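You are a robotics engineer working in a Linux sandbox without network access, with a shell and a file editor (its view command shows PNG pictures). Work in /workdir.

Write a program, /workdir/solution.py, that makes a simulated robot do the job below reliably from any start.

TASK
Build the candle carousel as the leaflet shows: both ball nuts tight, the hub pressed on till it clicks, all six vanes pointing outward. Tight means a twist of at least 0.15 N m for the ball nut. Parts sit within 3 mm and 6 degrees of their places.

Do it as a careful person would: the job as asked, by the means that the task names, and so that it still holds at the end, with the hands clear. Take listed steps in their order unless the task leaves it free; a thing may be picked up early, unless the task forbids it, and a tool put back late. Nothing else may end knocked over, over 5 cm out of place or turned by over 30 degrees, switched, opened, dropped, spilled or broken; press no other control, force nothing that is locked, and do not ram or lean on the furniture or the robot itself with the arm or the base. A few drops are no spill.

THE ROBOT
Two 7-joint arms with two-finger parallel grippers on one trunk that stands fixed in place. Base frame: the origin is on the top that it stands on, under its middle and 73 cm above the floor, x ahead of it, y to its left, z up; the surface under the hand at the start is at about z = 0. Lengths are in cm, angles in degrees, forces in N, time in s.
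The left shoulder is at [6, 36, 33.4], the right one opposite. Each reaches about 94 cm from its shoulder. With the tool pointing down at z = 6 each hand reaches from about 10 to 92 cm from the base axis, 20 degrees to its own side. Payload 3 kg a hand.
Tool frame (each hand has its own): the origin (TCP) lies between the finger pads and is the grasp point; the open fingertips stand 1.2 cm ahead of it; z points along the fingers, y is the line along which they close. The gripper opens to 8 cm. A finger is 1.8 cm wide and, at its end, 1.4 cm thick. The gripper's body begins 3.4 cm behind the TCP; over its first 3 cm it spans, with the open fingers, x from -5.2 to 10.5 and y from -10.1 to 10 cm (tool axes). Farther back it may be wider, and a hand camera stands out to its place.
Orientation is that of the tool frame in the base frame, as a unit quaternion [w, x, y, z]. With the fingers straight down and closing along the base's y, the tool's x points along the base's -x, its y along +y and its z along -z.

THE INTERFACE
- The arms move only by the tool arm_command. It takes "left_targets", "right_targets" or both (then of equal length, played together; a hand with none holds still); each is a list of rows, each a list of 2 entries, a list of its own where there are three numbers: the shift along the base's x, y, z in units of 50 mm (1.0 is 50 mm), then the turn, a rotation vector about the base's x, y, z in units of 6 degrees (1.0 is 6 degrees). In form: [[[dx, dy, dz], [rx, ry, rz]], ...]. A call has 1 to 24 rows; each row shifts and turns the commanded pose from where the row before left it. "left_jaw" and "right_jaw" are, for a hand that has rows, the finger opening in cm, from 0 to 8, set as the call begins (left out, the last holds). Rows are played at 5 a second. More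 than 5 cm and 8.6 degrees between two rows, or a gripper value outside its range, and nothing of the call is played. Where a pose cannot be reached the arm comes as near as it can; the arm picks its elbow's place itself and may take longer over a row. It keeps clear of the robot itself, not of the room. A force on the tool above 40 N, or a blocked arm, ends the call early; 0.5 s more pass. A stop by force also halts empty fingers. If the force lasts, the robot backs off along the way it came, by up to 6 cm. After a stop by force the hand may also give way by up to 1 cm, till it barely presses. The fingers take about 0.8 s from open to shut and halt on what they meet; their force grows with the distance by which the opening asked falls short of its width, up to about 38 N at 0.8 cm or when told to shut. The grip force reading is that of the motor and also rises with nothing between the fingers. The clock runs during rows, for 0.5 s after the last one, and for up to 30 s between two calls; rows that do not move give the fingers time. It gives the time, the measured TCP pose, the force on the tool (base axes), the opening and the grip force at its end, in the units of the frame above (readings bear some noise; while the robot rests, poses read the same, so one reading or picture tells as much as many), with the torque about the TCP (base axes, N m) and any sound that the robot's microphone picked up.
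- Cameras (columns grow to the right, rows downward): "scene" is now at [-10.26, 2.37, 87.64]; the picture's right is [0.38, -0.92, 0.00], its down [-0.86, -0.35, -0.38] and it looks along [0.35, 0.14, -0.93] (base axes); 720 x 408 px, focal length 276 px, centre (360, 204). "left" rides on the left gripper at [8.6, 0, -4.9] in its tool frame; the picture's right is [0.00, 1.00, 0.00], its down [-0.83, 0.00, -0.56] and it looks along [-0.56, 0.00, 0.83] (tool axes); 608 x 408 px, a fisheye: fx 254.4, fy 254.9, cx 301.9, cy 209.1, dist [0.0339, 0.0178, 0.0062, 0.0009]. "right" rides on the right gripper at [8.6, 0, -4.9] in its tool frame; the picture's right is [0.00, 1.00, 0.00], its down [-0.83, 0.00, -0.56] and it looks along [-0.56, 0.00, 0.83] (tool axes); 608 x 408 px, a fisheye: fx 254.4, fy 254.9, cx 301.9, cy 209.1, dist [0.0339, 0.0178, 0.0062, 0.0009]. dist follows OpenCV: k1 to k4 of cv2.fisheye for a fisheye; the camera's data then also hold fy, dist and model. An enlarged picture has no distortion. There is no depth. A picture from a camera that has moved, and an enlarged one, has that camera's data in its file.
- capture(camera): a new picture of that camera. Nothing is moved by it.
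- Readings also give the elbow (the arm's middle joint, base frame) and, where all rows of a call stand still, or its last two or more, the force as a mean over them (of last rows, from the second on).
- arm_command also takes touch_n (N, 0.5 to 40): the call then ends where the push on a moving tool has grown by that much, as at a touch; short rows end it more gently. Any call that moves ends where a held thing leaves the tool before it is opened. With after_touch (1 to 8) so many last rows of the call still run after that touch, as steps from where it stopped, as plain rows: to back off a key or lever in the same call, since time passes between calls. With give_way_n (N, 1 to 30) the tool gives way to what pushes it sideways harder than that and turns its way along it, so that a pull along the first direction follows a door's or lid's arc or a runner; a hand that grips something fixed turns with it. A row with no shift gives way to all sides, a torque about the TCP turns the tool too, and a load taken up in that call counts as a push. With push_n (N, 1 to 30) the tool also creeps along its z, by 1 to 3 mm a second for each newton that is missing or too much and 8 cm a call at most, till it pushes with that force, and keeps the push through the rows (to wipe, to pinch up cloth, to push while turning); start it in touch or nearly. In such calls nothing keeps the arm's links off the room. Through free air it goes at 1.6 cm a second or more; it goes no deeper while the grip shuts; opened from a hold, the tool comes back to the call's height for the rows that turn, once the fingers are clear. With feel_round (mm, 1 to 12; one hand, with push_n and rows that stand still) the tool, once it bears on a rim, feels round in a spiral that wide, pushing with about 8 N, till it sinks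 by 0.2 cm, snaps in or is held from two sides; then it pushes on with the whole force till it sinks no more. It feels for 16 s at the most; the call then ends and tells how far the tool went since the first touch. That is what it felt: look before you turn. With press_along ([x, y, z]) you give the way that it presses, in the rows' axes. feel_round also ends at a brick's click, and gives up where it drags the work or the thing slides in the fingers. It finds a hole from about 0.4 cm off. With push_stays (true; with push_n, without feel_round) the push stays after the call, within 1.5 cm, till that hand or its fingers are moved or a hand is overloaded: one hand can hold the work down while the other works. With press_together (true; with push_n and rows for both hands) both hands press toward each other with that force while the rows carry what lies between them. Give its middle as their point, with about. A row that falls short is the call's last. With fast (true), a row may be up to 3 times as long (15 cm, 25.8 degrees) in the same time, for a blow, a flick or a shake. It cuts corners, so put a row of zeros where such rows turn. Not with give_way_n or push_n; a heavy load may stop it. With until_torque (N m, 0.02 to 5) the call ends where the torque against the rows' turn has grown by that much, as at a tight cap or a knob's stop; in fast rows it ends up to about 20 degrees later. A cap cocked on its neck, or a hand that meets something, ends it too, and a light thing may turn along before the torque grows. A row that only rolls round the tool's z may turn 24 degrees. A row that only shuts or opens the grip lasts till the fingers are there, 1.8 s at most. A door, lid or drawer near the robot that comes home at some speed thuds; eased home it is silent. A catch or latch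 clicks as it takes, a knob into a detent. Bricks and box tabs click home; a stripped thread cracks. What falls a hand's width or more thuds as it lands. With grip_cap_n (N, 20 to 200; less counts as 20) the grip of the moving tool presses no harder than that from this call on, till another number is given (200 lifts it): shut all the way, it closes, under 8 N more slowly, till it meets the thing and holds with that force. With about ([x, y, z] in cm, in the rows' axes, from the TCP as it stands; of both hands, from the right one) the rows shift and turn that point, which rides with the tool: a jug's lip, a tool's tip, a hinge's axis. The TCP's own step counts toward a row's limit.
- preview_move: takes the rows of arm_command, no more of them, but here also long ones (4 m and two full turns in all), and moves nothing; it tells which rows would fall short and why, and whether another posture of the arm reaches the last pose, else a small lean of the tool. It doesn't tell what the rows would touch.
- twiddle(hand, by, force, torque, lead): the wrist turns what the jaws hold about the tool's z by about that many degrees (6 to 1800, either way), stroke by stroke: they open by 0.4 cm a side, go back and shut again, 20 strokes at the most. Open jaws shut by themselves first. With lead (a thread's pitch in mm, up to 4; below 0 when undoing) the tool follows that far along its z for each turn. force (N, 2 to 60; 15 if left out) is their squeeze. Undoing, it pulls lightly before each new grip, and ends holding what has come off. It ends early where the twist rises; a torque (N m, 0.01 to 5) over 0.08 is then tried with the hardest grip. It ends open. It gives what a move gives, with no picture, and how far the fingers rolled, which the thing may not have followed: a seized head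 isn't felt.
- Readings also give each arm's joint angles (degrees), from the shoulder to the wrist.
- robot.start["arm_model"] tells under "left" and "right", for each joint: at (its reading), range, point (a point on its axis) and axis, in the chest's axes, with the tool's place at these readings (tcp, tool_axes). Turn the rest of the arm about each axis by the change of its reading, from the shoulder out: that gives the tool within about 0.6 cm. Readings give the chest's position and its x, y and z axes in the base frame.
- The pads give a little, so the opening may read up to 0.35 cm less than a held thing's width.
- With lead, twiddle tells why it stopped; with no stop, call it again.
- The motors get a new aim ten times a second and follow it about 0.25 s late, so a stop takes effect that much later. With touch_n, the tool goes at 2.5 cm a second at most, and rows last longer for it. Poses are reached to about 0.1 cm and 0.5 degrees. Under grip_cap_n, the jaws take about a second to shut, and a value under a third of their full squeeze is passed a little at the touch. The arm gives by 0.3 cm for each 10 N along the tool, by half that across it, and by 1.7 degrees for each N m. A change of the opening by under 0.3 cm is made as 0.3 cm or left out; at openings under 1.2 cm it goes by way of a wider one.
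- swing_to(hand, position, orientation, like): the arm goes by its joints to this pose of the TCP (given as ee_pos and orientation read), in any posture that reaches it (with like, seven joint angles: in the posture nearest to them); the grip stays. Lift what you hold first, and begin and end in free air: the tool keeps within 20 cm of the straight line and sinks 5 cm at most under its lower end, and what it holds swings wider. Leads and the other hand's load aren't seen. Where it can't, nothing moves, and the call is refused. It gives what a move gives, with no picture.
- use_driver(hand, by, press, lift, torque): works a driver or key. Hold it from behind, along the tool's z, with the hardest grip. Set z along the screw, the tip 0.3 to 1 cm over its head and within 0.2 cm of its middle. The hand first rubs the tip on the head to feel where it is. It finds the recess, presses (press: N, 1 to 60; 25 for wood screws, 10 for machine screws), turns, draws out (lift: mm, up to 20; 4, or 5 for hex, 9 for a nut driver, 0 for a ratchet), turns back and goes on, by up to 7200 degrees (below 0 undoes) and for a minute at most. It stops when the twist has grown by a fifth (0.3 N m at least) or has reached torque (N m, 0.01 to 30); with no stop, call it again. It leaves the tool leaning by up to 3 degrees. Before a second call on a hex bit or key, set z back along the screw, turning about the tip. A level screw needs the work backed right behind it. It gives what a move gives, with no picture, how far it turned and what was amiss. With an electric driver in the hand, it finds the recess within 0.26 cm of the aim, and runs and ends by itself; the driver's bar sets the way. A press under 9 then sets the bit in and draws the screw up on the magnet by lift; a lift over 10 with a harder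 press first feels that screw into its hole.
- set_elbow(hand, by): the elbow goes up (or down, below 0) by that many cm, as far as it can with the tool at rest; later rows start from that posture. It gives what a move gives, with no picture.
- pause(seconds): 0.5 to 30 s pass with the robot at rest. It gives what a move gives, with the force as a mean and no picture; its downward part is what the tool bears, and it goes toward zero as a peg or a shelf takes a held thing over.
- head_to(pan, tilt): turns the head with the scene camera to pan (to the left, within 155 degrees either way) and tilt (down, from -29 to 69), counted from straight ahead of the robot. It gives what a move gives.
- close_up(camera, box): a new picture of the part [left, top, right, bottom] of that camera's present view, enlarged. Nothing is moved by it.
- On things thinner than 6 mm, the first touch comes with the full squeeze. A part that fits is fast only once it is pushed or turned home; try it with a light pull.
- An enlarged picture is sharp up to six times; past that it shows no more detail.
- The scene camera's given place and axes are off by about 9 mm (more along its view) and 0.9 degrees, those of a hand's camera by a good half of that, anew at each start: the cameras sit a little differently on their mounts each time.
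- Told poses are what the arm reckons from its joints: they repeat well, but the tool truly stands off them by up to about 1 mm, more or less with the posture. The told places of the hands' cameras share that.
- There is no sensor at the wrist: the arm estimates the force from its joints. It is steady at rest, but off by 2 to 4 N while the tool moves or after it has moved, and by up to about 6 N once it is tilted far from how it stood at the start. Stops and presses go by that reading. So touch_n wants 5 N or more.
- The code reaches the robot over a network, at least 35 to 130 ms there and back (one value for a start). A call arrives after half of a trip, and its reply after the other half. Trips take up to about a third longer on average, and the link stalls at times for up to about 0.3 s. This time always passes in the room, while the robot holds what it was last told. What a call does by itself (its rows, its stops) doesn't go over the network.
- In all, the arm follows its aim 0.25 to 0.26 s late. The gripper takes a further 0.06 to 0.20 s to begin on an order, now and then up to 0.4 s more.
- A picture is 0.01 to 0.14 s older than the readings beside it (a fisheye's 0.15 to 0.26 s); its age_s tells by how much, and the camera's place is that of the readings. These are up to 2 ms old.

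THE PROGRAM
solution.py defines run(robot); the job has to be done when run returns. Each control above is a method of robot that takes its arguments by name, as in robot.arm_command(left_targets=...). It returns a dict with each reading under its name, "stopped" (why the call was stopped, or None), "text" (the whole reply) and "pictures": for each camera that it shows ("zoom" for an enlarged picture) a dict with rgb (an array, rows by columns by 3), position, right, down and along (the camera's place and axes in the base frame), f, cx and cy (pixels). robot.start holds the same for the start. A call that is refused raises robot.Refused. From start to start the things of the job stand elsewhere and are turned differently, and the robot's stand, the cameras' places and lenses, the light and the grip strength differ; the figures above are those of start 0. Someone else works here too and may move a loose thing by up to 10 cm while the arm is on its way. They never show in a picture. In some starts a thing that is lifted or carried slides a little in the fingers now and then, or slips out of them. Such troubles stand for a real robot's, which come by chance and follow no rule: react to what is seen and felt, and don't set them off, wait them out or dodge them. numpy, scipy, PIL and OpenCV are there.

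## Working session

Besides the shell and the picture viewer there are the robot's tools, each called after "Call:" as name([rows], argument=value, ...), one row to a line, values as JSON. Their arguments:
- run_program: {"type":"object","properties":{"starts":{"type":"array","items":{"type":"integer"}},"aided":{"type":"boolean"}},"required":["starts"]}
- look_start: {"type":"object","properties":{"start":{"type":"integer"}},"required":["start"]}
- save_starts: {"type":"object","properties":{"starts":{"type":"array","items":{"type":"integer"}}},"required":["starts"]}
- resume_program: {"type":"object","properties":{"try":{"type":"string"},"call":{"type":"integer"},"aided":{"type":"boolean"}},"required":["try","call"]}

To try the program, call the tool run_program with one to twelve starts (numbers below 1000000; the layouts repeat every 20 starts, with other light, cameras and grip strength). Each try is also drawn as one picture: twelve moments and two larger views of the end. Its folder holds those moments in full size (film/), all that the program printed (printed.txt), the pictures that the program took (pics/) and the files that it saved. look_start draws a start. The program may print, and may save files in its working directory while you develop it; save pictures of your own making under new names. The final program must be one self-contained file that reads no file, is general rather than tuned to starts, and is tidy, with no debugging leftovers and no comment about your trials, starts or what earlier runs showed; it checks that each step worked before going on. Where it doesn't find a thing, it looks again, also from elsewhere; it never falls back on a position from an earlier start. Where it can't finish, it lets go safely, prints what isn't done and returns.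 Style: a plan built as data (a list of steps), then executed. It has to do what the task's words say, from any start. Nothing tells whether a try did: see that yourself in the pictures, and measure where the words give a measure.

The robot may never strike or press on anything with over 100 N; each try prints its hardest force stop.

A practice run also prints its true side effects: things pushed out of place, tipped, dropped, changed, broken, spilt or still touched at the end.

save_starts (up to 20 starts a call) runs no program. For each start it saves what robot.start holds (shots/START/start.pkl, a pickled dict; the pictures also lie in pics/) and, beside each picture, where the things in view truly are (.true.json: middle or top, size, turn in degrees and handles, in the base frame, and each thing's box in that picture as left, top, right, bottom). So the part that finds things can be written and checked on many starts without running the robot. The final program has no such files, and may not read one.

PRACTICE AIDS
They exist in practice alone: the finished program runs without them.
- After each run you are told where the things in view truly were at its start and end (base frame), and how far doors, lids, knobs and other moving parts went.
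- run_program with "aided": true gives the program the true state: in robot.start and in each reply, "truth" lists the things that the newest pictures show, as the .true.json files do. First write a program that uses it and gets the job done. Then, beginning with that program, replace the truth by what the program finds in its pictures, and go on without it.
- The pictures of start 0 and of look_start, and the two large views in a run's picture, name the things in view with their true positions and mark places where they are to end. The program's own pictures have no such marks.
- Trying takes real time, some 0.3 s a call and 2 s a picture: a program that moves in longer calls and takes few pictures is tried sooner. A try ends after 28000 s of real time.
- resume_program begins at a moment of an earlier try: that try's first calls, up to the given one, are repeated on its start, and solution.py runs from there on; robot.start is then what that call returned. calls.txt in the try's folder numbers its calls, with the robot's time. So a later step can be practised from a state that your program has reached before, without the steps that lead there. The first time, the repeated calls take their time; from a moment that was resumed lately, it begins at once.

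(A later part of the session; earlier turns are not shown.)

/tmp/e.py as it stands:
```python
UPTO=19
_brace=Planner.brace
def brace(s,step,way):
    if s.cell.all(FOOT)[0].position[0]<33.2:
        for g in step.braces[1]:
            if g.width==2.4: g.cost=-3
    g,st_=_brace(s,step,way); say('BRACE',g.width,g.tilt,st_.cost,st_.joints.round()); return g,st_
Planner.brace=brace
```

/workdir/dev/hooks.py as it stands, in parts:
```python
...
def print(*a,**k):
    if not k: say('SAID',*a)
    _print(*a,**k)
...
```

View /workdir/runs/055_start139/film.png

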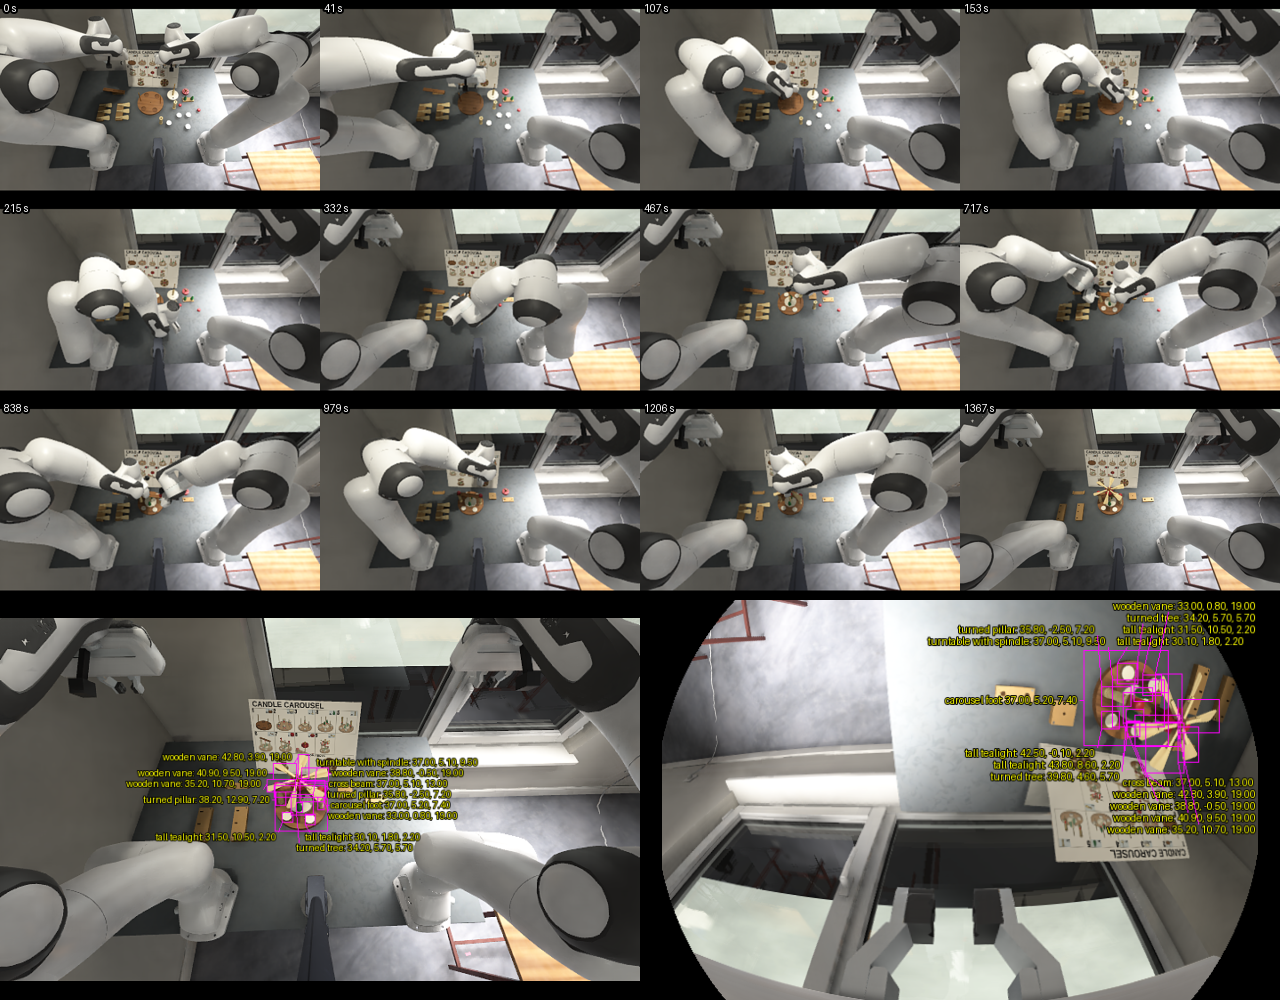

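```bash
cd /workdir && sed -n 548,590p runs/055_start139/log.txt | cut -c1-200; sed -n 505,525p runs/055_start139/calls.txt | cut -c1-200; ls dev tools; cat tools/b.sh; ls /tmp/*.py | head -80
```

```text
  #488 arm_c r 2 {'touch_n': 12} t 706.3 [35.54 -2.75 15.89] F [-0.2 -2.4  0.5] g 3.15   
  #489 arm_c r 2 {'right_jaw': 0.0} t 707.6 [35.55 -2.77 15.89] F [ 0.2 -3.   0.9] g 2.37   
  #490 arm_c r 1  t 708.4 [35.55 -2.78 15.89] F [-0.5 -3.2  3.1] g 2.37   
  #491 arm_c r 13  t 711.5 [35.54 -2.73 15.79] F [-0.3  0.6  0.1] g 2.37   
  #492 arm_c r 2 {'right_jaw': 3.2} t 712.7 [35.54 -2.73 15.79] F [ 0.2  0.3 -0.3] g 3.15   
  #493 arm_c r 14  t 716.1 [35.55 -2.73 15.78] F [-0.8 -0.5  0.3] g 3.15   
  #494 arm_c r 2 {'touch_n': 12} t 717.0 [35.54 -2.86 15.79] F [-0.7  0.9  0.1] g 3.15   
  #495 arm_c r 2 {'right_jaw': 0.0} t 718.2 [35.54 -2.85 15.8 ] F [-1.6  1.   0.4] g 2.44   
  #496 arm_c l 2 {'left_jaw': 0.0} t 719.5 [38.2  13.23 13.6 ] F [-2.3  0.5  1.1] g 2.74   
  #497 arm_c r 24 {'until_torque': 0.22} t 724.7 [35.56 -2.83 15.74] F [-2.9 -0.9 -0.2] g 2.44 in row 18 (right hand): the torque grew by the amount asked; the command  T 0.10
  #498 arm_c r 2 {'right_jaw': 3.2} t 725.8 [35.56 -2.83 15.74] F [-2.  -0.1 -0.4] g 3.15   
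  #499 arm_c r 2 {'right_jaw': 0.0} t 727.0 [35.56 -2.83 15.74] F [-2.4  0.4 -0.4] g 2.44   
  #500 arm_c r 9 {'until_torque': 0.22} t 730.1 [35.56 -2.84 15.71] F [ 0.  -1.5 -0.8] g 2.44   T 0.17
  #501 arm_c r 2 {'right_jaw': 3.2} t 731.2 [35.56 -2.84 15.71] F [ 0.2 -0.8 -1.2] g 3.15   
  #502 arm_c r 14  t 734.6 [35.53 -2.82 15.75] F [-1.1 -1.  -0.4] g 3.15   
  #503 arm_c r 2 {'touch_n': 12} t 735.5 [35.56 -2.7  15.75] F [-0.8 -0.3  0.3] g 3.15   
  #504 arm_c r 2 {'right_jaw': 0.0} t 736.7 [35.56 -2.71 15.75] F [-0.3 -0.9  0. ] g 2.41   
  #505 arm_c r 22 {'until_torque': 0.22} t 745.6 [35.56 -2.76 15.68] F [-1.7  0.  -0.5] g 2.41   T 0.06
  #506 arm_c r 2 {'right_jaw': 3.2} t 747.5 [35.6  -2.73 15.71] F [-2.3 -0.2  0.4] g 3.18   
  #507 arm_c r 12  t 750.4 [35.57 -2.75 15.72] F [-1.1  1.1 -0.5] g 3.18   T -0.15
  #508 arm_c r 2 {'touch_n': 12} t 751.4 [35.56 -2.74 15.72] F [-0.9  1.1 -0.3] g 3.18   
  #509 arm_c r 2 {'right_jaw': 0.0} t 752.7 [35.57 -2.76 15.72] F [-1.1 -0.4  0.3] g 2.41   
  #510 arm_c r 7 {'until_torque': 0.22} t 754.1 [35.57 -2.76 15.72] F [ 0.   0.2 -0.1] g 2.41 in row 3 (right hand): the torque grew by the amount asked; the commande  T 0.00
  #511 arm_c r 2 {'right_jaw': 3.2} t 755.2 [35.57 -2.76 15.72] F [-0.8 -0.3 -0.1] g 3.22   
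  #512 arm_c r 2 {'right_jaw': 0.0} t 756.6 [35.56 -2.76 15.72] F [-1.4 -0.1 -0.2] g 2.41   
  #513 arm_c r 7 {'until_torque': 0.22} t 757.7 [35.56 -2.76 15.72] F [-0.4  0.5 -0.3] g 2.41 in row 3 (right hand): the torque grew by the amount asked; the commande  T -0.05
  #514 arm_c r 2 {'right_jaw': 3.2} t 759.4 [35.56 -2.76 15.71] F [-0.4  0.3 -0.4] g 3.22   
  #515 arm_c r 2 {'right_jaw': 0.0} t 760.7 [35.56 -2.76 15.72] F [-0.3  0.6 -0.4] g 2.41   
  #516 arm_c r 7 {'until_torque': 0.22} t 762.2 [35.56 -2.76 15.71] F [-1.4  0.2 -0.3] g 2.41 in row 4 (right hand): the torque grew by the amount asked; the commande  T 0.05
  #517 arm_c r 2 {'right_jaw': 3.2} t 763.4 [35.56 -2.76 15.71] F [-1.3  0.1 -0.3] g 3.22   
  #518 arm_c r 2 {'right_jaw': 0.0} t 764.5 [35.56 -2.76 15.71] F [-1.5 -0.3  0.1] g 2.41   
  #519 arm_c r 9  t 766.9 [35.55 -2.76 15.7 ] F [-1.   1.   1.1] g 2.41   
  #520 arm_c r 2 {'right_jaw': 3.2} t 768.0 [35.55 -2.76 15.7 ] F [-1.   0.3  1.1] g 3.18   
  #521 arm_c l 2 {'left_jaw': 4.34} t 769.2 [38.2  13.23 13.6 ] F [-1.9  1.4  0.8] g 4.37   
  #522 arm_c l 6  t 770.9 [38.2  13.26 18.14] F [-0.8  0.9 -0.7] g 4.37   
  fit ? [90] m 0.77 [36.81  4.9   0.02] d [ 0.   -0.04  0.06] [-0.1  0.  -0.2] lean 0.31
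  fit foot [90] m 0.83 [36.84  4.95 -0.  ] d [ 0.    0.05 -0.02] [0.1 0.1 0.3] lean 0.18
TURNS right 5.97
  #524 arm_c r 2 {'right_jaw': 3.2} t 772.7 [35.55 -2.76 15.7 ] F [-0.7  0.4  1.1] g 3.18   
  #525 arm_c r 5  t 774.2 [35.56 -2.77 19.24] F [ 0.  -0.2  0. ] g 3.18   
  fit ball nut [91] m 0.9 [35.57 -2.77 13.44] d [-0.06 -0.04 -0.07] [-0.3  0.   0. ] lean 0.39
  fit ball nut [91] m 0.91 [35.57 -2.78 13.44] d [-0.06 -0.05 -0.98] [-0.8 -0.1  0. ] lean 0.88
STATE 11 call 526 real 1708
505 745.6 s arm_command
506 747.5 s arm_command
507 750.4 s arm_command
508 751.4 s arm_command
509 752.7 s arm_command
510 754.1 s arm_command
511 755.2 s arm_command
512 756.6 s arm_command
513 757.7 s arm_command
514 759.4 s arm_command
515 760.7 s arm_command
516 762.2 s arm_command
517 763.4 s arm_command
518 764.5 s arm_command
519 766.9 s arm_command
520 768.0 s arm_command
521 769.2 s arm_command
522 770.9 s arm_command
523 771.0 s capture
524 772.7 s arm_command
525 774.2 s arm_command
dev:
ba.py
ba1.py
ba2.py
ba3.py
ba4.py
c1.py
dry.py
dry2.py
e1.py
e2.py
e3.py
e4.py
e5.py
e6.py
e7.py
e8.py
e9.py
f1.py
gn.py
grid.py
hooks.py
k1.py
k2.py
lib0.py
log.txt
off.py
pads.py
shapefit.py

tools:
b.sh
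l.sh
mont.py
ov.py
r.sh
sh.py
sheet.py
sub.py
v.py
#!/bin/bash
# usage: b.sh experiment.py [run state]
cd /workdir; cat src/*.py dev/hooks.py $1 > solution.py
if [ -n "$2" ]; then python3 - "$2" "$3" <<'PY'
import sys,glob,base64,zlib,pickle
f=glob.glob(f'/workdir/runs/{sys.argv[1]}*/state_{sys.argv[2]}.pkl')[0]; b=open(f,'rb').read()
open('/workdir/solution.py','a').write(f"\nSTATE={base64.b64encode(zlib.compress(b))!r}\n"); print(f,'call',pickle.loads(b)['ncall'])
PY
fi
python3 -m py_compile solution.py; date
/tmp/all.py
/tmp/b1.py
/tmp/b2.py
/tmp/drop.py
/tmp/dv.py
/tmp/e.py
/tmp/e1.py
/tmp/e2.py
/tmp/e3.py
/tmp/e4.py
/tmp/e5.py
/tmp/e6.py
/tmp/ed.py
/tmp/ed1.py
/tmp/ends.py
/tmp/force.py
/tmp/g1.py
/tmp/m1.py
/tmp/n.py
/tmp/n2.py
/tmp/p.py
/tmp/p1.py
/tmp/p10.py
/tmp/p11.py
/tmp/p12.py
/tmp/p13.py
/tmp/p14.py
/tmp/p15.py
/tmp/p16.py
/tmp/p17.py
/tmp/p18.py
/tmp/p19.py
/tmp/p2.py
/tmp/p20.py
/tmp/p21.py
/tmp/p22.py
/tmp/p23.py
/tmp/p24.py
/tmp/p25.py
/tmp/p26.py
/tmp/p27.py
/tmp/p28.py
/tmp/p29.py
/tmp/p3.py
/tmp/p4.py
/tmp/p5.py
/tmp/p6.py
/tmp/p7.py
/tmp/p8.py
/tmp/p9.py
/tmp/q1.py
/tmp/q10.py
/tmp/q11.py
/tmp/q12.py
/tmp/q13.py
/tmp/q14.py
/tmp/q15.py
/tmp/q2.py
/tmp/q3.py
/tmp/q4.py
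/tmp/q5.py
/tmp/q6.py
/tmp/q7.py
/tmp/q8.py
/tmp/q9.py
/tmp/rf.py
/tmp/s1.py
/tmp/s2.py
/tmp/s3.py
/tmp/t.py
/tmp/t1.py
/tmp/t2.py
/tmp/t3.py
/tmp/v1.py
/tmp/v2.py
/tmp/v3.py
/tmp/v4.py
/tmp/x1.py
```

View /tmp/end055_0.png

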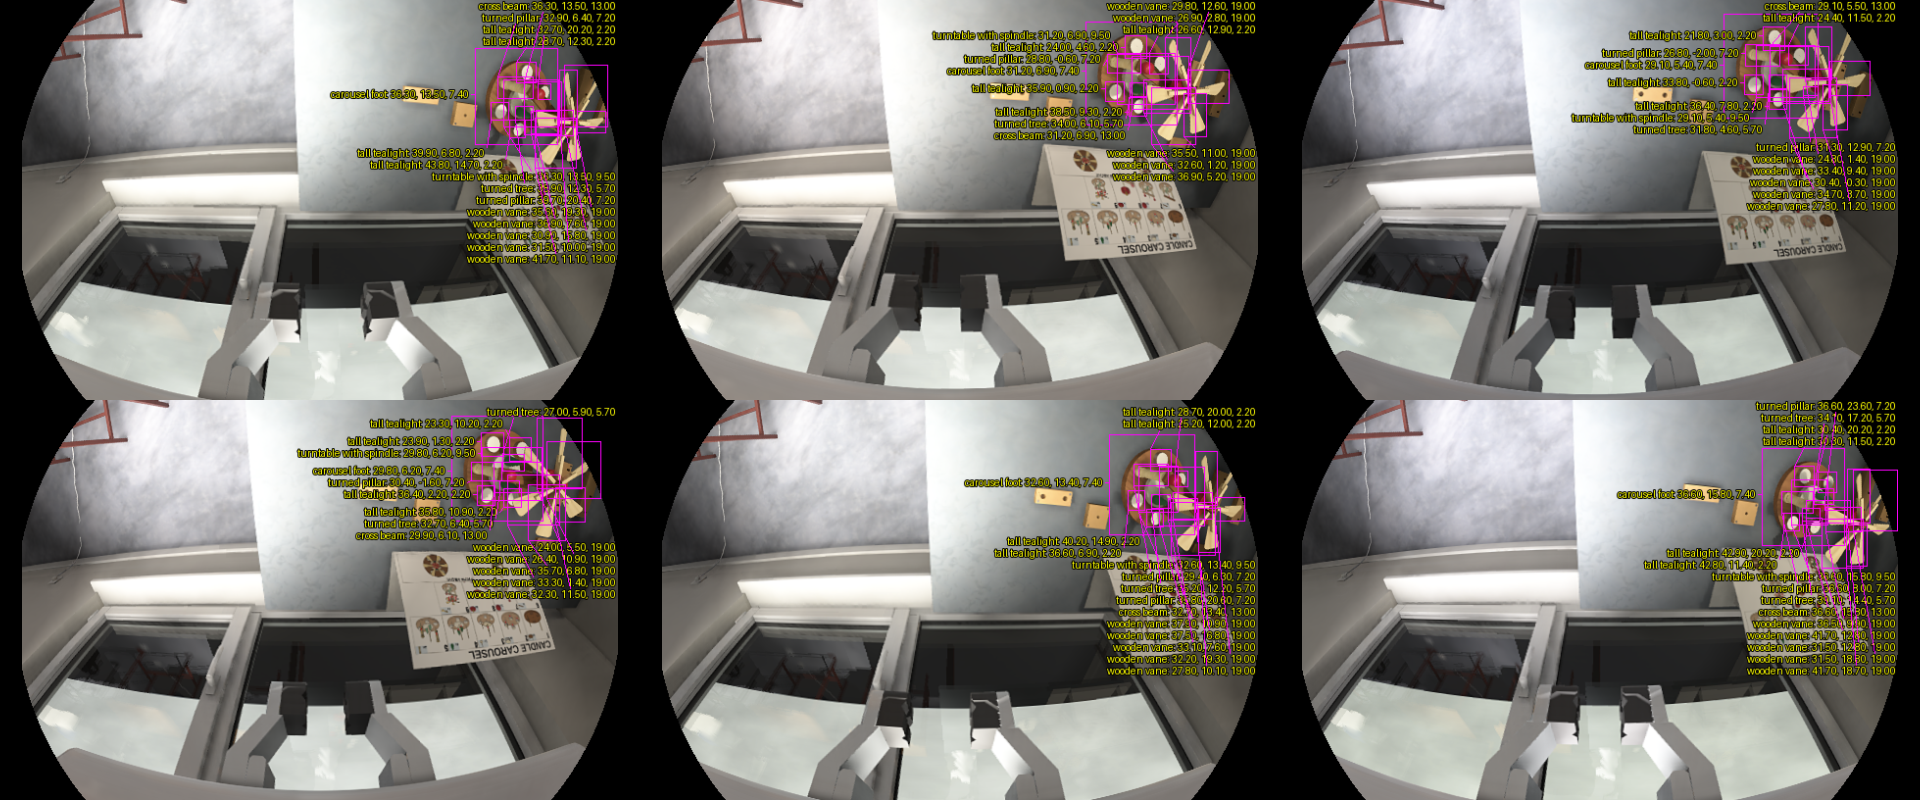

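```bash
cd /workdir && grep -l "wrist_torque" dev/*.py /tmp/*.py; for f in $(grep -l "wrist_torque" dev/e*.py /tmp/*.py | grep -v "all.py\|e.py" | tail -3); do echo "== $f"; wc -l $f; head -50 $f | cut -c1-220; done; cat /tmp/dA.txt /tmp/dB.txt
```

```text
dev/hooks.py
dev/lib0.py
r64 teL0 teL0 teL0 teL2 tuL0 trR3 trR3 piR1 piL1 FAIL(no hand can take a beam to its place) baR2/r baL1/b huL0 vaR3 vaL4 vaR1 vaR2 vaL3 vaL3 cpu 32
```

```bash
cd /workdir && python3 - <<'E'
import glob,re
for d in sorted(glob.glob('runs/05[125]_start*')):
    out=[];cur=[]
    for l in open(d+'/log.txt'):
        if 'until_torque' in l:
            m=re.search(r'in row (\d+)',l); n=int(l.split()[3]); T=l.split(' T ')[-1].strip()
            if n<=7 or m: cur.append('%s:%s'%(m.group(1) if m else '-',T))
            else: cur.append('(%s)'%T)
        if l.startswith('TURNS'):
            print(d[5:],l.split()[1][0],l.split()[2],' '.join(cur[-9:])); cur=[]
E
```

```text
051_start80 r 6.09 5:-0.11 (-0.18) (-0.20) -:-0.20 -:-0.09 -:0.01 3:-0.19 2:-0.10 3:-0.12
051_start80 l 6.2 (0.01) -:0.03 -:-0.04 5:0.06 -:0.09 -:-0.07 3:-0.15 2:-0.05 3:0.01
051_start81 r 6.04 (-0.11) -:-0.15 (0.11) -:-0.02 6:-0.04 3:0.00 2:0.01
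051_start81 l 6.41 (-0.02) -:0.02 -:0.04 -:-0.03 4:-0.04 -:0.11 7:0.04 2:-0.06 2:-0.12
051_start83 r 6.12 -:0.05 7:0.00 (-0.04) -:-0.09 4:0.12 -:0.17 3:-0.14 2:0.01 2:-0.11
051_start83 l 6.14 (0.14) 4:-0.07 6:0.05 -:0.07 3:-0.11 4:0.07 -:0.09 3:0.08 3:-0.02
051_start84 r 6.18 -:0.08 (0.02) -:0.02 -:0.28 7:0.30 -:0.11 3:0.05 2:-0.12 2:0.09
051_start84 l 6.31 (-0.01) (-0.01) (0.13) -:-0.05 -:0.06 -:0.17 6:0.00 3:-0.15 5:-0.16
051_start85 r 6.06 (0.09) -:0.09 (0.15) -:0.12 -:0.23 2:-0.01 2:-0.09 2:0.02
051_start85 l 6.25 (-0.02) (-0.08) -:-0.09 -:-0.06 -:0.05 -:-0.03 3:-0.10 3:-0.19 2:0.00
051_start88 r 6.16 (0.01) (0.04) -:-0.01 -:-0.02 6:-0.03 3:-0.05 2:-0.04
051_start88 l 6.08 (-0.16) (-0.06) 6:0.00 -:0.02 -:-0.18 6:-0.14 2:-0.11 4:-0.20
051_start90 r 6.14 (0.03) -:0.03 (-0.03) -:-0.02 5:0.10 -:0.08 2:0.17 2:0.09 2:-0.02
051_start90 l 6.26 (0.04) -:0.01 -:0.01 -:0.04 3:0.13 -:0.13 2:0.09 3:-0.04 2:-0.05
051_start94 r 6.15 (0.03) -:0.02 (-0.03) -:-0.07 7:-0.20 7:-0.13 2:-0.06
051_start94 l 6.39 (-0.18) -:-0.17 -:-0.22 4:-0.01 -:-0.06 -:-0.12 4:-0.12 4:-0.16 3:-0.15
051_start96 r 6.12 (0.23) -:0.23 (0.07) -:0.10 -:0.23 5:0.06 2:0.13 2:-0.03
051_start96 l 6.29 (-0.29) (-0.22) -:-0.20 -:-0.30 7:-0.22 -:-0.29 2:-0.32 7:-0.31 2:-0.29
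051_start97 r 6.05 20:-0.03 (-0.05) 7:-0.08 (-0.11) -:-0.18 4:-0.01 4:-0.04 2:-0.09
051_start97 l 6.27 -:0.01 (-0.07) -:-0.09 -:-0.07 -:-0.01 -:-0.01 6:-0.10 6:-0.09 3:-0.13
051_start98 r 6.11 (-0.22) -:-0.16 (-0.26) -:-0.17 -:-0.10 3:-0.24 3:-0.20 2:-0.20
051_start98 l 6.36 (-0.13) (0.17) (-0.04) -:-0.02 -:0.06 -:-0.03 6:-0.07 7:0.09 4:0.01
051_start99 r 6.27 -:0.08 (0.07) 7:-0.06 4:0.08 -:-0.09 3:0.10 -:0.05 2:-0.04 3:0.01
051_start99 l 6.14 (0.07) -:0.05 (0.12) 3:-0.12 4:0.01 -:0.00 6:0.02 3:0.03
052_start101 r 6.1 (-0.16) -:0.00 (0.01) -:-0.09 7:-0.16 3:-0.03 4:0.21
052_start101 l 6.25 (0.07) (-0.01) (-0.02) -:-0.02 -:-0.02 -:0.14 4:-0.11 3:-0.12 3:-0.03
052_start102 r 6.12 -:0.03 7:0.13 (0.11) -:0.00 4:0.14 -:0.30 2:-0.03 2:-0.02 2:-0.02
052_start102 l 6.36 (-0.02) -:0.13 -:0.22 -:0.15 2:0.05 -:0.08 6:-0.17 2:-0.08 3:0.02
052_start103 r 6.1 (0.17) -:0.18 (0.12) -:0.09 3:0.29 -:0.47 2:0.15 2:0.15 2:0.06
052_start103 l 6.47 (-0.02) -:-0.13 4:-0.02 -:0.09 -:0.11 -:0.10 4:-0.09 3:0.11 7:0.11
052_start106 r 6.12 (-0.09) -:-0.02 (0.03) -:0.03 -:-0.03 -:-0.06 5:-0.06 3:-0.05 3:-0.08
052_start106 l 6.21 (-0.04) (0.03) (-0.04) -:-0.06 -:-0.01 7:-0.05 3:0.06 3:-0.01
052_start107 r 6.03 (0.07) -:0.03 (0.12) -:-0.17 3:-0.14 3:-0.07 3:-0.09
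052_start107 l 6.13 7:0.08 (-0.21) 4:0.07 -:-0.17 4:-0.12 5:0.04 -:-0.02 2:-0.04 3:-0.14
052_start108 r 6.12 6:-0.05 4:0.07 (-0.07) (-0.03) -:-0.01 7:-0.20 2:-0.14 6:-0.17
052_start108 l 6.18 (-0.08) (-0.12) (-0.13) -:-0.08 -:0.08 3:-0.22 5:-0.21 3:-0.24
052_start109 r 6.32 (-0.13) -:-0.01 -:0.00 -:0.03 3:-0.01 3:0.00 -:0.00 2:-0.06 2:-0.07
052_start109 l 6.23 -:-0.05 (0.05) -:0.05 -:-0.08 -:0.09 -:0.02 3:0.02 7:0.04 4:-0.09
052_start112 r 6.11 (-0.05) -:-0.06 (-0.07) 6:0.00 -:-0.12 4:0.01 4:-0.09 2:0.02
052_start112 l 6.25 (0.05) (-0.14) -:0.06 -:0.18 -:0.02 4:-0.32 2:-0.03 3:-0.05
052_start113 r 6.17 (0.02) -:-0.01 (-0.05) -:0.00 -:-0.07 6:-0.03 3:-0.10 3:-0.08
052_start113 l 6.16 (0.01) -:-0.01 -:0.10 -:-0.04 3:0.12 -:-0.01 3:-0.12 2:-0.06 3:-0.13
052_start115 r 6.05 (0.12) -:0.10 6:0.23 (0.14) -:0.12 4:0.14 5:0.06 2:0.23
052_start115 l 6.29 (-0.01) -:-0.13 5:-0.14 -:-0.14 3:-0.02 3:0.02 -:-0.05 3:-0.13 2:-0.22
052_start118 r 6.05 (0.06) -:0.07 (0.05) -:0.04 7:0.17 2:-0.01 2:0.06
052_start118 l 6.35 (0.07) (0.05) -:0.11 -:0.05 -:0.24 -:0.14 4:0.03 5:-0.02 2:-0.14
055_start120 r 6.06 (-0.15) -:-0.13 3:0.08 (-0.03) -:-0.03 -:0.10 2:-0.02 2:-0.12 2:-0.03
055_start120 l 6.33 -:-0.15 -:-0.03 -:0.04 -:-0.09 3:0.01 -:0.13 4:-0.08 2:-0.25 2:-0.15
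055_start122 r 6.08 (0.08) -:0.07 5:-0.08 (-0.07) -:0.10 -:0.17 2:-0.08 3:-0.07 2:-0.14
055_start122 l 6.0 (0.13) (0.18) (0.09) -:0.02 3:0.07 3:-0.12 2:0.12
055_start124 r 6.05 (-0.01) -:0.00 (0.12) -:0.14 -:-0.07 4:0.04 3:0.01 4:0.00
055_start124 l 6.04 (-0.14) 24:-0.01 (-0.14) -:-0.20 4:-0.13 4:-0.32 2:-0.24
055_start125 r 6.04 (0.10) -:0.13 (0.06) -:0.01 7:0.07 2:0.03 2:0.07
055_start125 l 6.02 (-0.10) (0.03) -:0.06 -:0.01 5:-0.03 3:-0.15 2:0.03
055_start127 r 6.04 (-0.14) -:-0.13 (-0.02) -:-0.10 6:-0.23 2:-0.36 2:-0.15
055_start127 l 6.04 5:-0.05 (-0.16) (-0.02) -:0.10 7:-0.16 2:-0.06 2:-0.11
055_start131 r 6.11 -:0.22 (0.13) -:0.16 6:0.23 -:0.15 -:0.28 2:0.05 3:0.02 2:0.25
055_start131 l 6.15 (-0.05) (0.05) -:0.10 -:0.05 -:0.11 4:-0.13 4:-0.05 2:0.04
055_start132 r 6.16 -:-0.18 (-0.16) -:-0.16 -:-0.20 -:-0.04 -:-0.06 3:-0.26 2:-0.20 2:-0.22
055_start132 l 6.08 (-0.02) (-0.11) -:-0.05 -:-0.05 3:-0.18 3:-0.14 2:-0.21
055_start133 r 6.24 (0.01) -:0.02 (-0.05) -:-0.04 -:0.08 -:0.17 5:-0.08 3:-0.09 2:-0.08
055_start133 l 6.43 -:-0.04 -:-0.02 -:0.13 -:0.20 3:0.02 -:0.14 3:-0.11 2:-0.06 3:-0.18
055_start134 r 6.14 (-0.01) -:-0.01 (0.08) -:0.08 7:-0.08 3:0.03 6:-0.21
055_start134 l 6.29 (-0.10) -:-0.08 6:-0.07 -:0.07 3:-0.06 2:-0.05 -:0.05 2:-0.16 2:-0.13
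055_start136 r 6.02 (0.16) -:0.15 (-0.08) -:-0.03 5:-0.07 2:-0.06 2:0.01
055_start136 l 6.04 (-0.06) (-0.15) -:-0.02 5:-0.12 3:-0.06 2:-0.08
055_start138 r 6.16 17:-0.03 (-0.02) (-0.21) -:-0.04 -:0.06 7:-0.11 3:-0.13 2:0.07
055_start138 l 6.26 (0.11) (0.01) (0.09) -:0.10 -:0.19 -:-0.05 4:0.14 3:0.14 3:0.12
055_start139 r 5.97 18:0.10 (0.17) (0.06) 3:0.00 3:-0.05 4:0.05
055_start139 l 6.22 -:0.02 -:0.00 -:-0.07 -:-0.03 3:-0.04 -:-0.06 3:-0.17 2:-0.10 3:-0.20
```

```bash
cd /workdir && cp solution.py /tmp/solution_dev055.py && cat > solution.py <<'E'
import numpy as np
from scipy.spatial.transform import Rotation as R
H='right'
def yaw(r):
    w,x,y,z=r[H+'_orientation']; m=R.from_quat([x,y,z,w]).as_matrix(); return np.degrees(np.arctan2(m[1,0],m[0,0]))
def run(robot):
    S=[[0,0,0],[0,0,0]]
    def cmd(rows,**k): return robot.arm_command(**{H+'_targets':rows},**k)
    def roll(a,n=1): return cmd([[[0,0,0],[0,0,-a/6/n]]]*n+[S]*3)
    def jaw(g): return cmd([S]*2,**{H+'_jaw':g})
    y0=yaw(robot.start)
    def ladder(tag,n):
        out=[]
        for k in range(n):
            r=roll(4); out.append('%.0f:%.2f'%((y0-yaw(r)+180)%360-180,r[H+'_wrist_torque'][2]))
            for l in r['text'].split('\n'):
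                if l.startswith('heard'): out.append(l)
        print(tag,' '.join(out))
    ladder('open',18); roll(-82,6); roll(10,2)
    jaw(0); ladder('shut',18); jaw(3.2); roll(-82,6); roll(10,2)
    jaw(0); ladder('shut2',18); jaw(3.2); roll(-72,6)
    r=robot.twiddle(hand=H,by=40,force=38,torque=0.2,lead=1.0)
    print([l for l in r['text'].split('\n') if not l.startswith(('left_','right_','chest','head'))])
E
cat /tmp/dA.txt /tmp/dB.txt
```

```text
r64 teL0 teL0 teL0 teL2 tuL0 trR3 trR3 piR1 piL1 FAIL(no hand can take a beam to its place) baR2/r baL1/b huL0 vaR3 vaL4 vaR1 vaR2 vaL3 vaL3 cpu 32
```

Call:
resume_program(try="055_start139", call=517)

```text
start 139: the program ran to its end; ended at 864 s after 64 calls; force stops 0; side effects: carousel pillar is still touched; carousel beam is still touched; picture: runs/056_start139/film.png
truly, at the start (base frame, cm): carousel foot middle [36.8, 5.1, 7.4], turned -99.0 degrees; tall tealight middle [19.6, -8.5, 1.0], turned -94.0 degrees; tall tealight middle [25.3, -16.5, 1.0], turned -79.0 degrees; tall tealight middle [25.5, -23.7, 1.0], turned -117.0 degrees; tall tealight middle [16.4, -21.9, 1.0], turned -52.0 degrees; turntable with spindle middle [42.5, -13.0, 9.3], turned -90.0 degrees; turned tree middle [39.0, -22.7, 3.5], turned -90.0 degrees; turned pillar middle [20.2, -2.6, 5.3], turned -99.0 degrees; turned tree middle [39.0, -28.3, 3.5], turned -90.0 degrees; turned pillar middle [32.1, -13.3, 5.3], turned -122.0 degrees; cross beam middle [48.9, 35.9, 1.7], turned -101.0 degrees; wooden vane middle [24.5, 39.9, 1.9], turned -90.0 degrees; wooden vane middle [29.7, 39.9, 1.9], turned -90.0 degrees; wooden vane middle [34.9, 39.9, 1.9], turned -90.0 degrees; wooden vane middle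 [24.5, 25.9, 1.9], turned -90.0 degrees; wooden vane middle [29.7, 25.9, 1.9], turned -90.0 degrees
truly, at the end (base frame, cm): carousel foot middle [36.8, 5.0, 7.4], turned -99.0 degrees; tall tealight middle [29.9, 1.7, 2.2], turned -44.0 degrees; tall tealight middle [42.2, -0.3, 2.2], turned -73.0 degrees; tall tealight middle [43.6, 8.3, 2.2], turned -51.0 degrees; tall tealight middle [31.3, 10.3, 2.2], turned 43.0 degrees; turntable with spindle middle [36.8, 5.0, 9.5], turned 79.0 degrees; turned tree middle [34.0, 5.5, 5.7], turned -176.0 degrees; turned pillar middle [35.6, -2.7, 7.2], turned -145.0 degrees; turned tree middle [39.6, 4.5, 5.7], turned -56.0 degrees; turned pillar middle [38.1, 12.7, 7.3], turned -69.0 degrees; cross beam middle [36.8, 4.9, 13.0], turned 81.0 degrees; wooden vane middle [24.5, 39.9, 1.9], turned -90.0 degrees; wooden vane middle [29.7, 39.9, 1.9], turned -90.0 degrees; wooden vane middle [34.9, 39.9, 1.9], turned -90.0 degrees; wooden vane middle [24.5, 25.9, 1.9], turned -90.0 degrees; wooden vane middle [29.7, 25.9, 1.9], turned -90.0 degrees
open 4:0.00 8:0.07 12:0.07 16:0.10 20:0.09 24:0.06 28:0.14 32:0.05 36:0.01 40:-0.12 44:0.07 48:0.02 52:0.05 56:0.15 60:0.04 64:0.11 68:0.06 72:0.08
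shut 4:0.05 8:0.30 12:0.02 16:0.01 20:-0.01 24:0.02 28:0.10 32:0.08 36:0.06 40:0.19 44:0.06 48:0.05 52:-0.06 56:0.14 60:0.32 64:0.22 68:0.16 72:0.05
shut2 4:0.06 8:0.06 12:0.10 16:0.12 20:0.09 24:-0.07 28:0.12 32:0.03 36:0.20 40:0.18 44:0.18 48:0.12 52:0.14 56:0.34 60:0.28 64:0.29 68:0.18 72:0.16
['t: 864.2', 'fingers rolled: 2.0', 'strokes: 2', 'stopped: the twist at the wrist rose to the torque asked for']
```

```bash
cd /workdir && cat > solution.py <<'E'
import numpy as np
from scipy.spatial.transform import Rotation as R
H='right'
def yaw(r):
    w,x,y,z=r[H+'_orientation']; m=R.from_quat([x,y,z,w]).as_matrix(); return np.degrees(np.arctan2(m[1,0],m[0,0]))
def run(robot):
    S=[[0,0,0],[0,0,0]]
    def cmd(rows,**k): return robot.arm_command(**{H+'_targets':rows},**k)
    def roll(a,n=1): return cmd([[[0,0,0],[0,0,-a/6/n]]]*n+[S]*3)
    def jaw(g): return cmd([S]*2,**{H+'_jaw':g})
    print('rest',[robot.pause(seconds=0.5)[H+'_wrist_torque'][2] for k in range(6)],[robot.pause(seconds=3)[H+'_wrist_torque'][2] for k in range(4)])
    r=robot.close_up(camera=H,box=[250,200,360,330]); print([(t.get('name'),) for t in r.get('truth',[])] if isinstance(r.get('truth'),list) else str(r.get('truth'))[:600])
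    for tq in (0.1,0.15,0.2,0.25,0.3,0.35,0.4,0.5):
        r=robot.twiddle(hand=H,by=90,force=38,torque=tq,lead=1.0)
        print(tq,[l[:90] for l in r['text'].split('\n') if not l.startswith(('left_','right_','chest','head '))])
E
cat /tmp/dA.txt /tmp/dB.txt
```

```text
r64 teL0 teL0 teL0 teL2 tuL0 trR3 trR3 piR1 piL1 FAIL(no hand can take a beam to its place) baR2/r baL1/b huL0 vaR3 vaL4 vaR1 vaR2 vaL3 vaL3 cpu 32
r76 teL0 teL1 teR2 teR2 tuR0 trR2 [tu180] trL2 piL1 piR2 FAIL(no hand can take a beam to its place) baR1/r [fo-21] baL1/NUT huL1 vaL1 vaR1 vaL3 vaL4 vaL4 [shunt]L3 vaL4 cpu 100
r94 teL0 teL1 teR3 teR3 tuR0 trR2 [tu180] trR2 piR1 piR1 FAIL(no hand can take a beam to its place) baR2/r [fo-21] baL0/NUT huL0 vaL1 vaR1 vaL3 vaL4 vaL4 [shunt]L3 vaL4 cpu 147
r54 teL0 teL0 teR1 FAIL(no hand can take a tealight to its place) tuR0 trR2 trR3 piR1 piR1 beL1 baR1/r [fo-21] baL0/b huL0 vaL1 vaR1 vaL3 vaL4 vaL4 [shunt]L3 vaL4 cpu 68
```

Call:
resume_program(try="055_start139", call=517, aided=true)

```text
start 139: the program ran to its end; ended at 896 s after 19 calls; force stops 0; side effects: carousel pillar is still touched; carousel beam is still touched; picture: runs/057_start139/film.png
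truly, at the start (base frame, cm): carousel foot middle [36.8, 5.1, 7.4], turned -99.0 degrees; tall tealight middle [19.6, -8.5, 1.0], turned -94.0 degrees; tall tealight middle [25.3, -16.5, 1.0], turned -79.0 degrees; tall tealight middle [25.5, -23.7, 1.0], turned -117.0 degrees; tall tealight middle [16.4, -21.9, 1.0], turned -52.0 degrees; turntable with spindle middle [42.5, -13.0, 9.3], turned -90.0 degrees; turned tree middle [39.0, -22.7, 3.5], turned -90.0 degrees; turned pillar middle [20.2, -2.6, 5.3], turned -99.0 degrees; turned tree middle [39.0, -28.3, 3.5], turned -90.0 degrees; turned pillar middle [32.1, -13.3, 5.3], turned -122.0 degrees; cross beam middle [48.9, 35.9, 1.7], turned -101.0 degrees; wooden vane middle [24.5, 39.9, 1.9], turned -90.0 degrees; wooden vane middle [29.7, 39.9, 1.9], turned -90.0 degrees; wooden vane middle [34.9, 39.9, 1.9], turned -90.0 degrees; wooden vane middle [24.5, 25.9, 1.9], turned -90.0 degrees; wooden vane middle [29.7, 25.9, 1.9], turned -90.0 degrees
truly, at the end (base frame, cm): carousel foot middle [36.8, 5.0, 7.4], turned -100.0 degrees; tall tealight middle [29.9, 1.7, 2.2], turned -44.0 degrees; tall tealight middle [42.2, -0.4, 2.2], turned -74.0 degrees; tall tealight middle [43.6, 8.2, 2.2], turned -52.0 degrees; tall tealight middle [31.3, 10.4, 2.2], turned 43.0 degrees; turntable with spindle middle [36.8, 5.0, 9.5], turned 79.0 degrees; turned tree middle [34.0, 5.5, 5.7], turned -176.0 degrees; turned pillar middle [35.5, -2.7, 7.2], turned -145.0 degrees; turned tree middle [39.6, 4.4, 5.7], turned -57.0 degrees; turned pillar middle [38.1, 12.7, 7.3], turned -70.0 degrees; cross beam middle [36.8, 4.9, 13.0], turned 80.0 degrees; wooden vane middle [24.5, 39.9, 1.9], turned -90.0 degrees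; wooden vane middle [29.7, 39.9, 1.9], turned -90.0 degrees; wooden vane middle [34.9, 39.9, 1.9], turned -90.0 degrees; wooden vane middle [24.5, 25.9, 1.9], turned -90.0 degrees; wooden vane middle [29.7, 25.9, 1.9], turned -90.0 degrees
rest [0.06, 0.06, 0.06, 0.06, 0.05, 0.06] [0.06, 0.05, 0.05, 0.06]
[('carousel foot',), ('tall tealight',), ('tall tealight',), ('tall tealight',), ('tall tealight',), ('turntable with spindle',), ('turned tree',), ('turned pillar',), ('turned tree',), ('turned pillar',), ('cross beam',), ('wooden vane',), ('wooden vane',), ('wooden vane',), ('wooden vane',), ('wooden vane',)]
0.1 ['t: 800.9', 'fingers rolled: 66.0', 'strokes: 2', 'stopped: the twist at the wrist rose to the torque asked for']
0.15 ['t: 814.2', 'fingers rolled: 18.0', 'strokes: 2', 'stopped: the twist at the wrist rose to the torque asked for']
0.2 ['t: 826.3', 'fingers rolled: 1.0', 'strokes: 2', 'stopped: the twist at the wrist rose to the torque asked for']
0.25 ['t: 838.6', 'fingers rolled: 2.0', 'strokes: 2', 'stopped: the twist at the wrist rose to the torque asked for']
0.3 ['t: 851.7', 'fingers rolled: 17.0', 'strokes: 2', 'stopped: the twist at the wrist rose to the torque asked for']
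0.35 ['t: 864.6', 'fingers rolled: 2.0', 'strokes: 2', 'stopped: the twist at the wrist rose to the torque asked for']
0.4 ['t: 873.2', 'fingers rolled: 90.0', 'strokes: 2']
0.5 ['t: 896.1', 'fingers rolled: 90.0', 'strokes: 2']
```

```bash
cd /workdir && cat > solution.py <<'E'
import numpy as np
from scipy.spatial.transform import Rotation as R
H='right'
def yaw(r):
    w,x,y,z=r[H+'_orientation']; m=R.from_quat([x,y,z,w]).as_matrix(); return np.degrees(np.arctan2(m[1,0],m[0,0]))
def run(robot):
    S=[[0,0,0],[0,0,0]]
    def cmd(rows,**k): return robot.arm_command(**{H+'_targets':rows},**k)
    def roll(a,n=1): return cmd([[[0,0,0],[0,0,-a/6/n]]]*n+[S]*1)
    def jaw(g): return cmd([S]*2,**{H+'_jaw':g})
    def tw(by,tq,lead=1.0,force=38):
        r=robot.twiddle(hand=H,by=by,force=force,torque=tq,lead=lead)
        print(by,tq,r['t'],r.get('fingers rolled'),r.get('strokes'),(r['stopped'] or '')[:60],'j7',r[H+'_joint angles'][6],r[H+'_ee_pos'],r[H+'_finger_gap'],[l[:60] for l in r['text'].split('\n') if l.startswith('heard')] or '')
        return r
    print(robot.start[H+'_joint angles'],robot.start[H+'_ee_pos'])
    r=tw(360,0.25); print([k for k in r if not k.startswith(('left','right'))])
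    tw(360,0.25)
    for k,back in enumerate((200,150,100,200)):
        j=r[H+'_joint angles'][6]
        r=roll(20,2); sg=np.sign(r[H+'_joint angles'][6]-j)
        lo,hi=robot.start['arm_model'][H]['range'][6] if 'arm_model' in robot.start else (-170,170)
        j=r[H+'_joint angles'][6]
        roll(sg*((100 if sg>0 else -100)-j),12)
        jaw(0); roll(-back,12); jaw(3.2); r=roll(back/2*(k%2),8); print('undid',back,'j7',r[H+'_joint angles'][6])
        tw(720,0.25); r=tw(360,0.25)
E
```

```text
(no output)
```

Call:
resume_program(try="055_start139", call=517)

```text
start 139: the program ran to its end; ended at 982 s after 34 calls; force stops 0; side effects: carousel beam is still touched; picture: runs/058_start139/film.png
truly, at the start (base frame, cm): carousel foot middle [36.8, 5.1, 7.4], turned -99.0 degrees; tall tealight middle [19.6, -8.5, 1.0], turned -94.0 degrees; tall tealight middle [25.3, -16.5, 1.0], turned -79.0 degrees; tall tealight middle [25.5, -23.7, 1.0], turned -117.0 degrees; tall tealight middle [16.4, -21.9, 1.0], turned -52.0 degrees; turntable with spindle middle [42.5, -13.0, 9.3], turned -90.0 degrees; turned tree middle [39.0, -22.7, 3.5], turned -90.0 degrees; turned pillar middle [20.2, -2.6, 5.3], turned -99.0 degrees; turned tree middle [39.0, -28.3, 3.5], turned -90.0 degrees; turned pillar middle [32.1, -13.3, 5.3], turned -122.0 degrees; cross beam middle [48.9, 35.9, 1.7], turned -101.0 degrees; wooden vane middle [24.5, 39.9, 1.9], turned -90.0 degrees; wooden vane middle [29.7, 39.9, 1.9], turned -90.0 degrees; wooden vane middle [34.9, 39.9, 1.9], turned -90.0 degrees; wooden vane middle [24.5, 25.9, 1.9], turned -90.0 degrees; wooden vane middle [29.7, 25.9, 1.9], turned -90.0 degrees
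truly, at the end (base frame, cm): carousel foot middle [36.8, 5.0, 7.4], turned -99.0 degrees; tall tealight middle [29.9, 1.7, 2.2], turned -44.0 degrees; tall tealight middle [42.2, -0.3, 2.2], turned -73.0 degrees; tall tealight middle [43.6, 8.3, 2.2], turned -51.0 degrees; tall tealight middle [31.3, 10.4, 2.2], turned 43.0 degrees; turntable with spindle middle [36.8, 5.0, 9.5], turned 79.0 degrees; turned tree middle [34.0, 5.5, 5.7], turned -176.0 degrees; turned pillar middle [35.5, -2.7, 7.2], turned -145.0 degrees; turned tree middle [39.6, 4.5, 5.7], turned -56.0 degrees; turned pillar middle [38.1, 12.7, 7.3], turned -70.0 degrees; cross beam middle [36.8, 4.9, 13.0], turned 81.0 degrees; wooden vane middle [24.5, 39.9, 1.9], turned -90.0 degrees; wooden vane middle [29.7, 39.9, 1.9], turned -90.0 degrees; wooden vane middle [34.9, 39.9, 1.9], turned -90.0 degrees; wooden vane middle [24.5, 25.9, 1.9], turned -90.0 degrees; wooden vane middle [29.7, 25.9, 1.9], turned -90.0 degrees
[23.3, 0.9, 25.0, 147.7, -1.3, 31.7, -145.4] [35.59, -2.77, 15.7]
360 0.25 782.0 163.0 3 the twist at the wrist rose to the torque asked for j7 -22.1 [35.57, -2.74, 15.65] 3.77 
['stopped', 'text', 't', 'chest position', 'chest axes', 'head pan, tilt', 'fingers rolled', 'strokes', 'pictures']
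360 0.25 794.0 2.0 2 the twist at the wrist rose to the torque asked for j7 -19.1 [35.57, -2.73, 15.65] 3.77 
undid 200 j7 -99.5
720 0.25 825.2 116.0 3 the twist at the wrist rose to the torque asked for j7 -20.9 [35.54, -2.71, 15.64] 3.77 
360 0.25 836.9 2.0 2 the twist at the wrist rose to the torque asked for j7 -18.3 [35.56, -2.7, 15.64] 3.77 
undid 150 j7 25.2
720 0.25 874.7 125.0 3 the twist at the wrist rose to the torque asked for j7 -63.6 [35.5, -2.74, 15.62] 3.85 
360 0.25 886.9 2.0 2 the twist at the wrist rose to the torque asked for j7 -56.2 [35.51, -2.72, 15.62] 3.77 
undid 100 j7 -0.1
720 0.25 920.1 87.0 2 the twist at the wrist rose to the torque asked for j7 37.9 [35.57, -2.75, 15.61] 3.77 
360 0.25 931.9 2.0 2 the twist at the wrist rose to the torque asked for j7 41.1 [35.58, -2.75, 15.61] 3.77 
undid 200 j7 -0.4
720 0.25 970.3 151.0 4 the twist at the wrist rose to the torque asked for j7 -59.6 [35.52, -2.7, 15.61] 3.77 
360 0.25 982.5 2.0 2 the twist at the wrist rose to the torque asked for j7 -53.2 [35.52, -2.69, 15.61] 3.77
```

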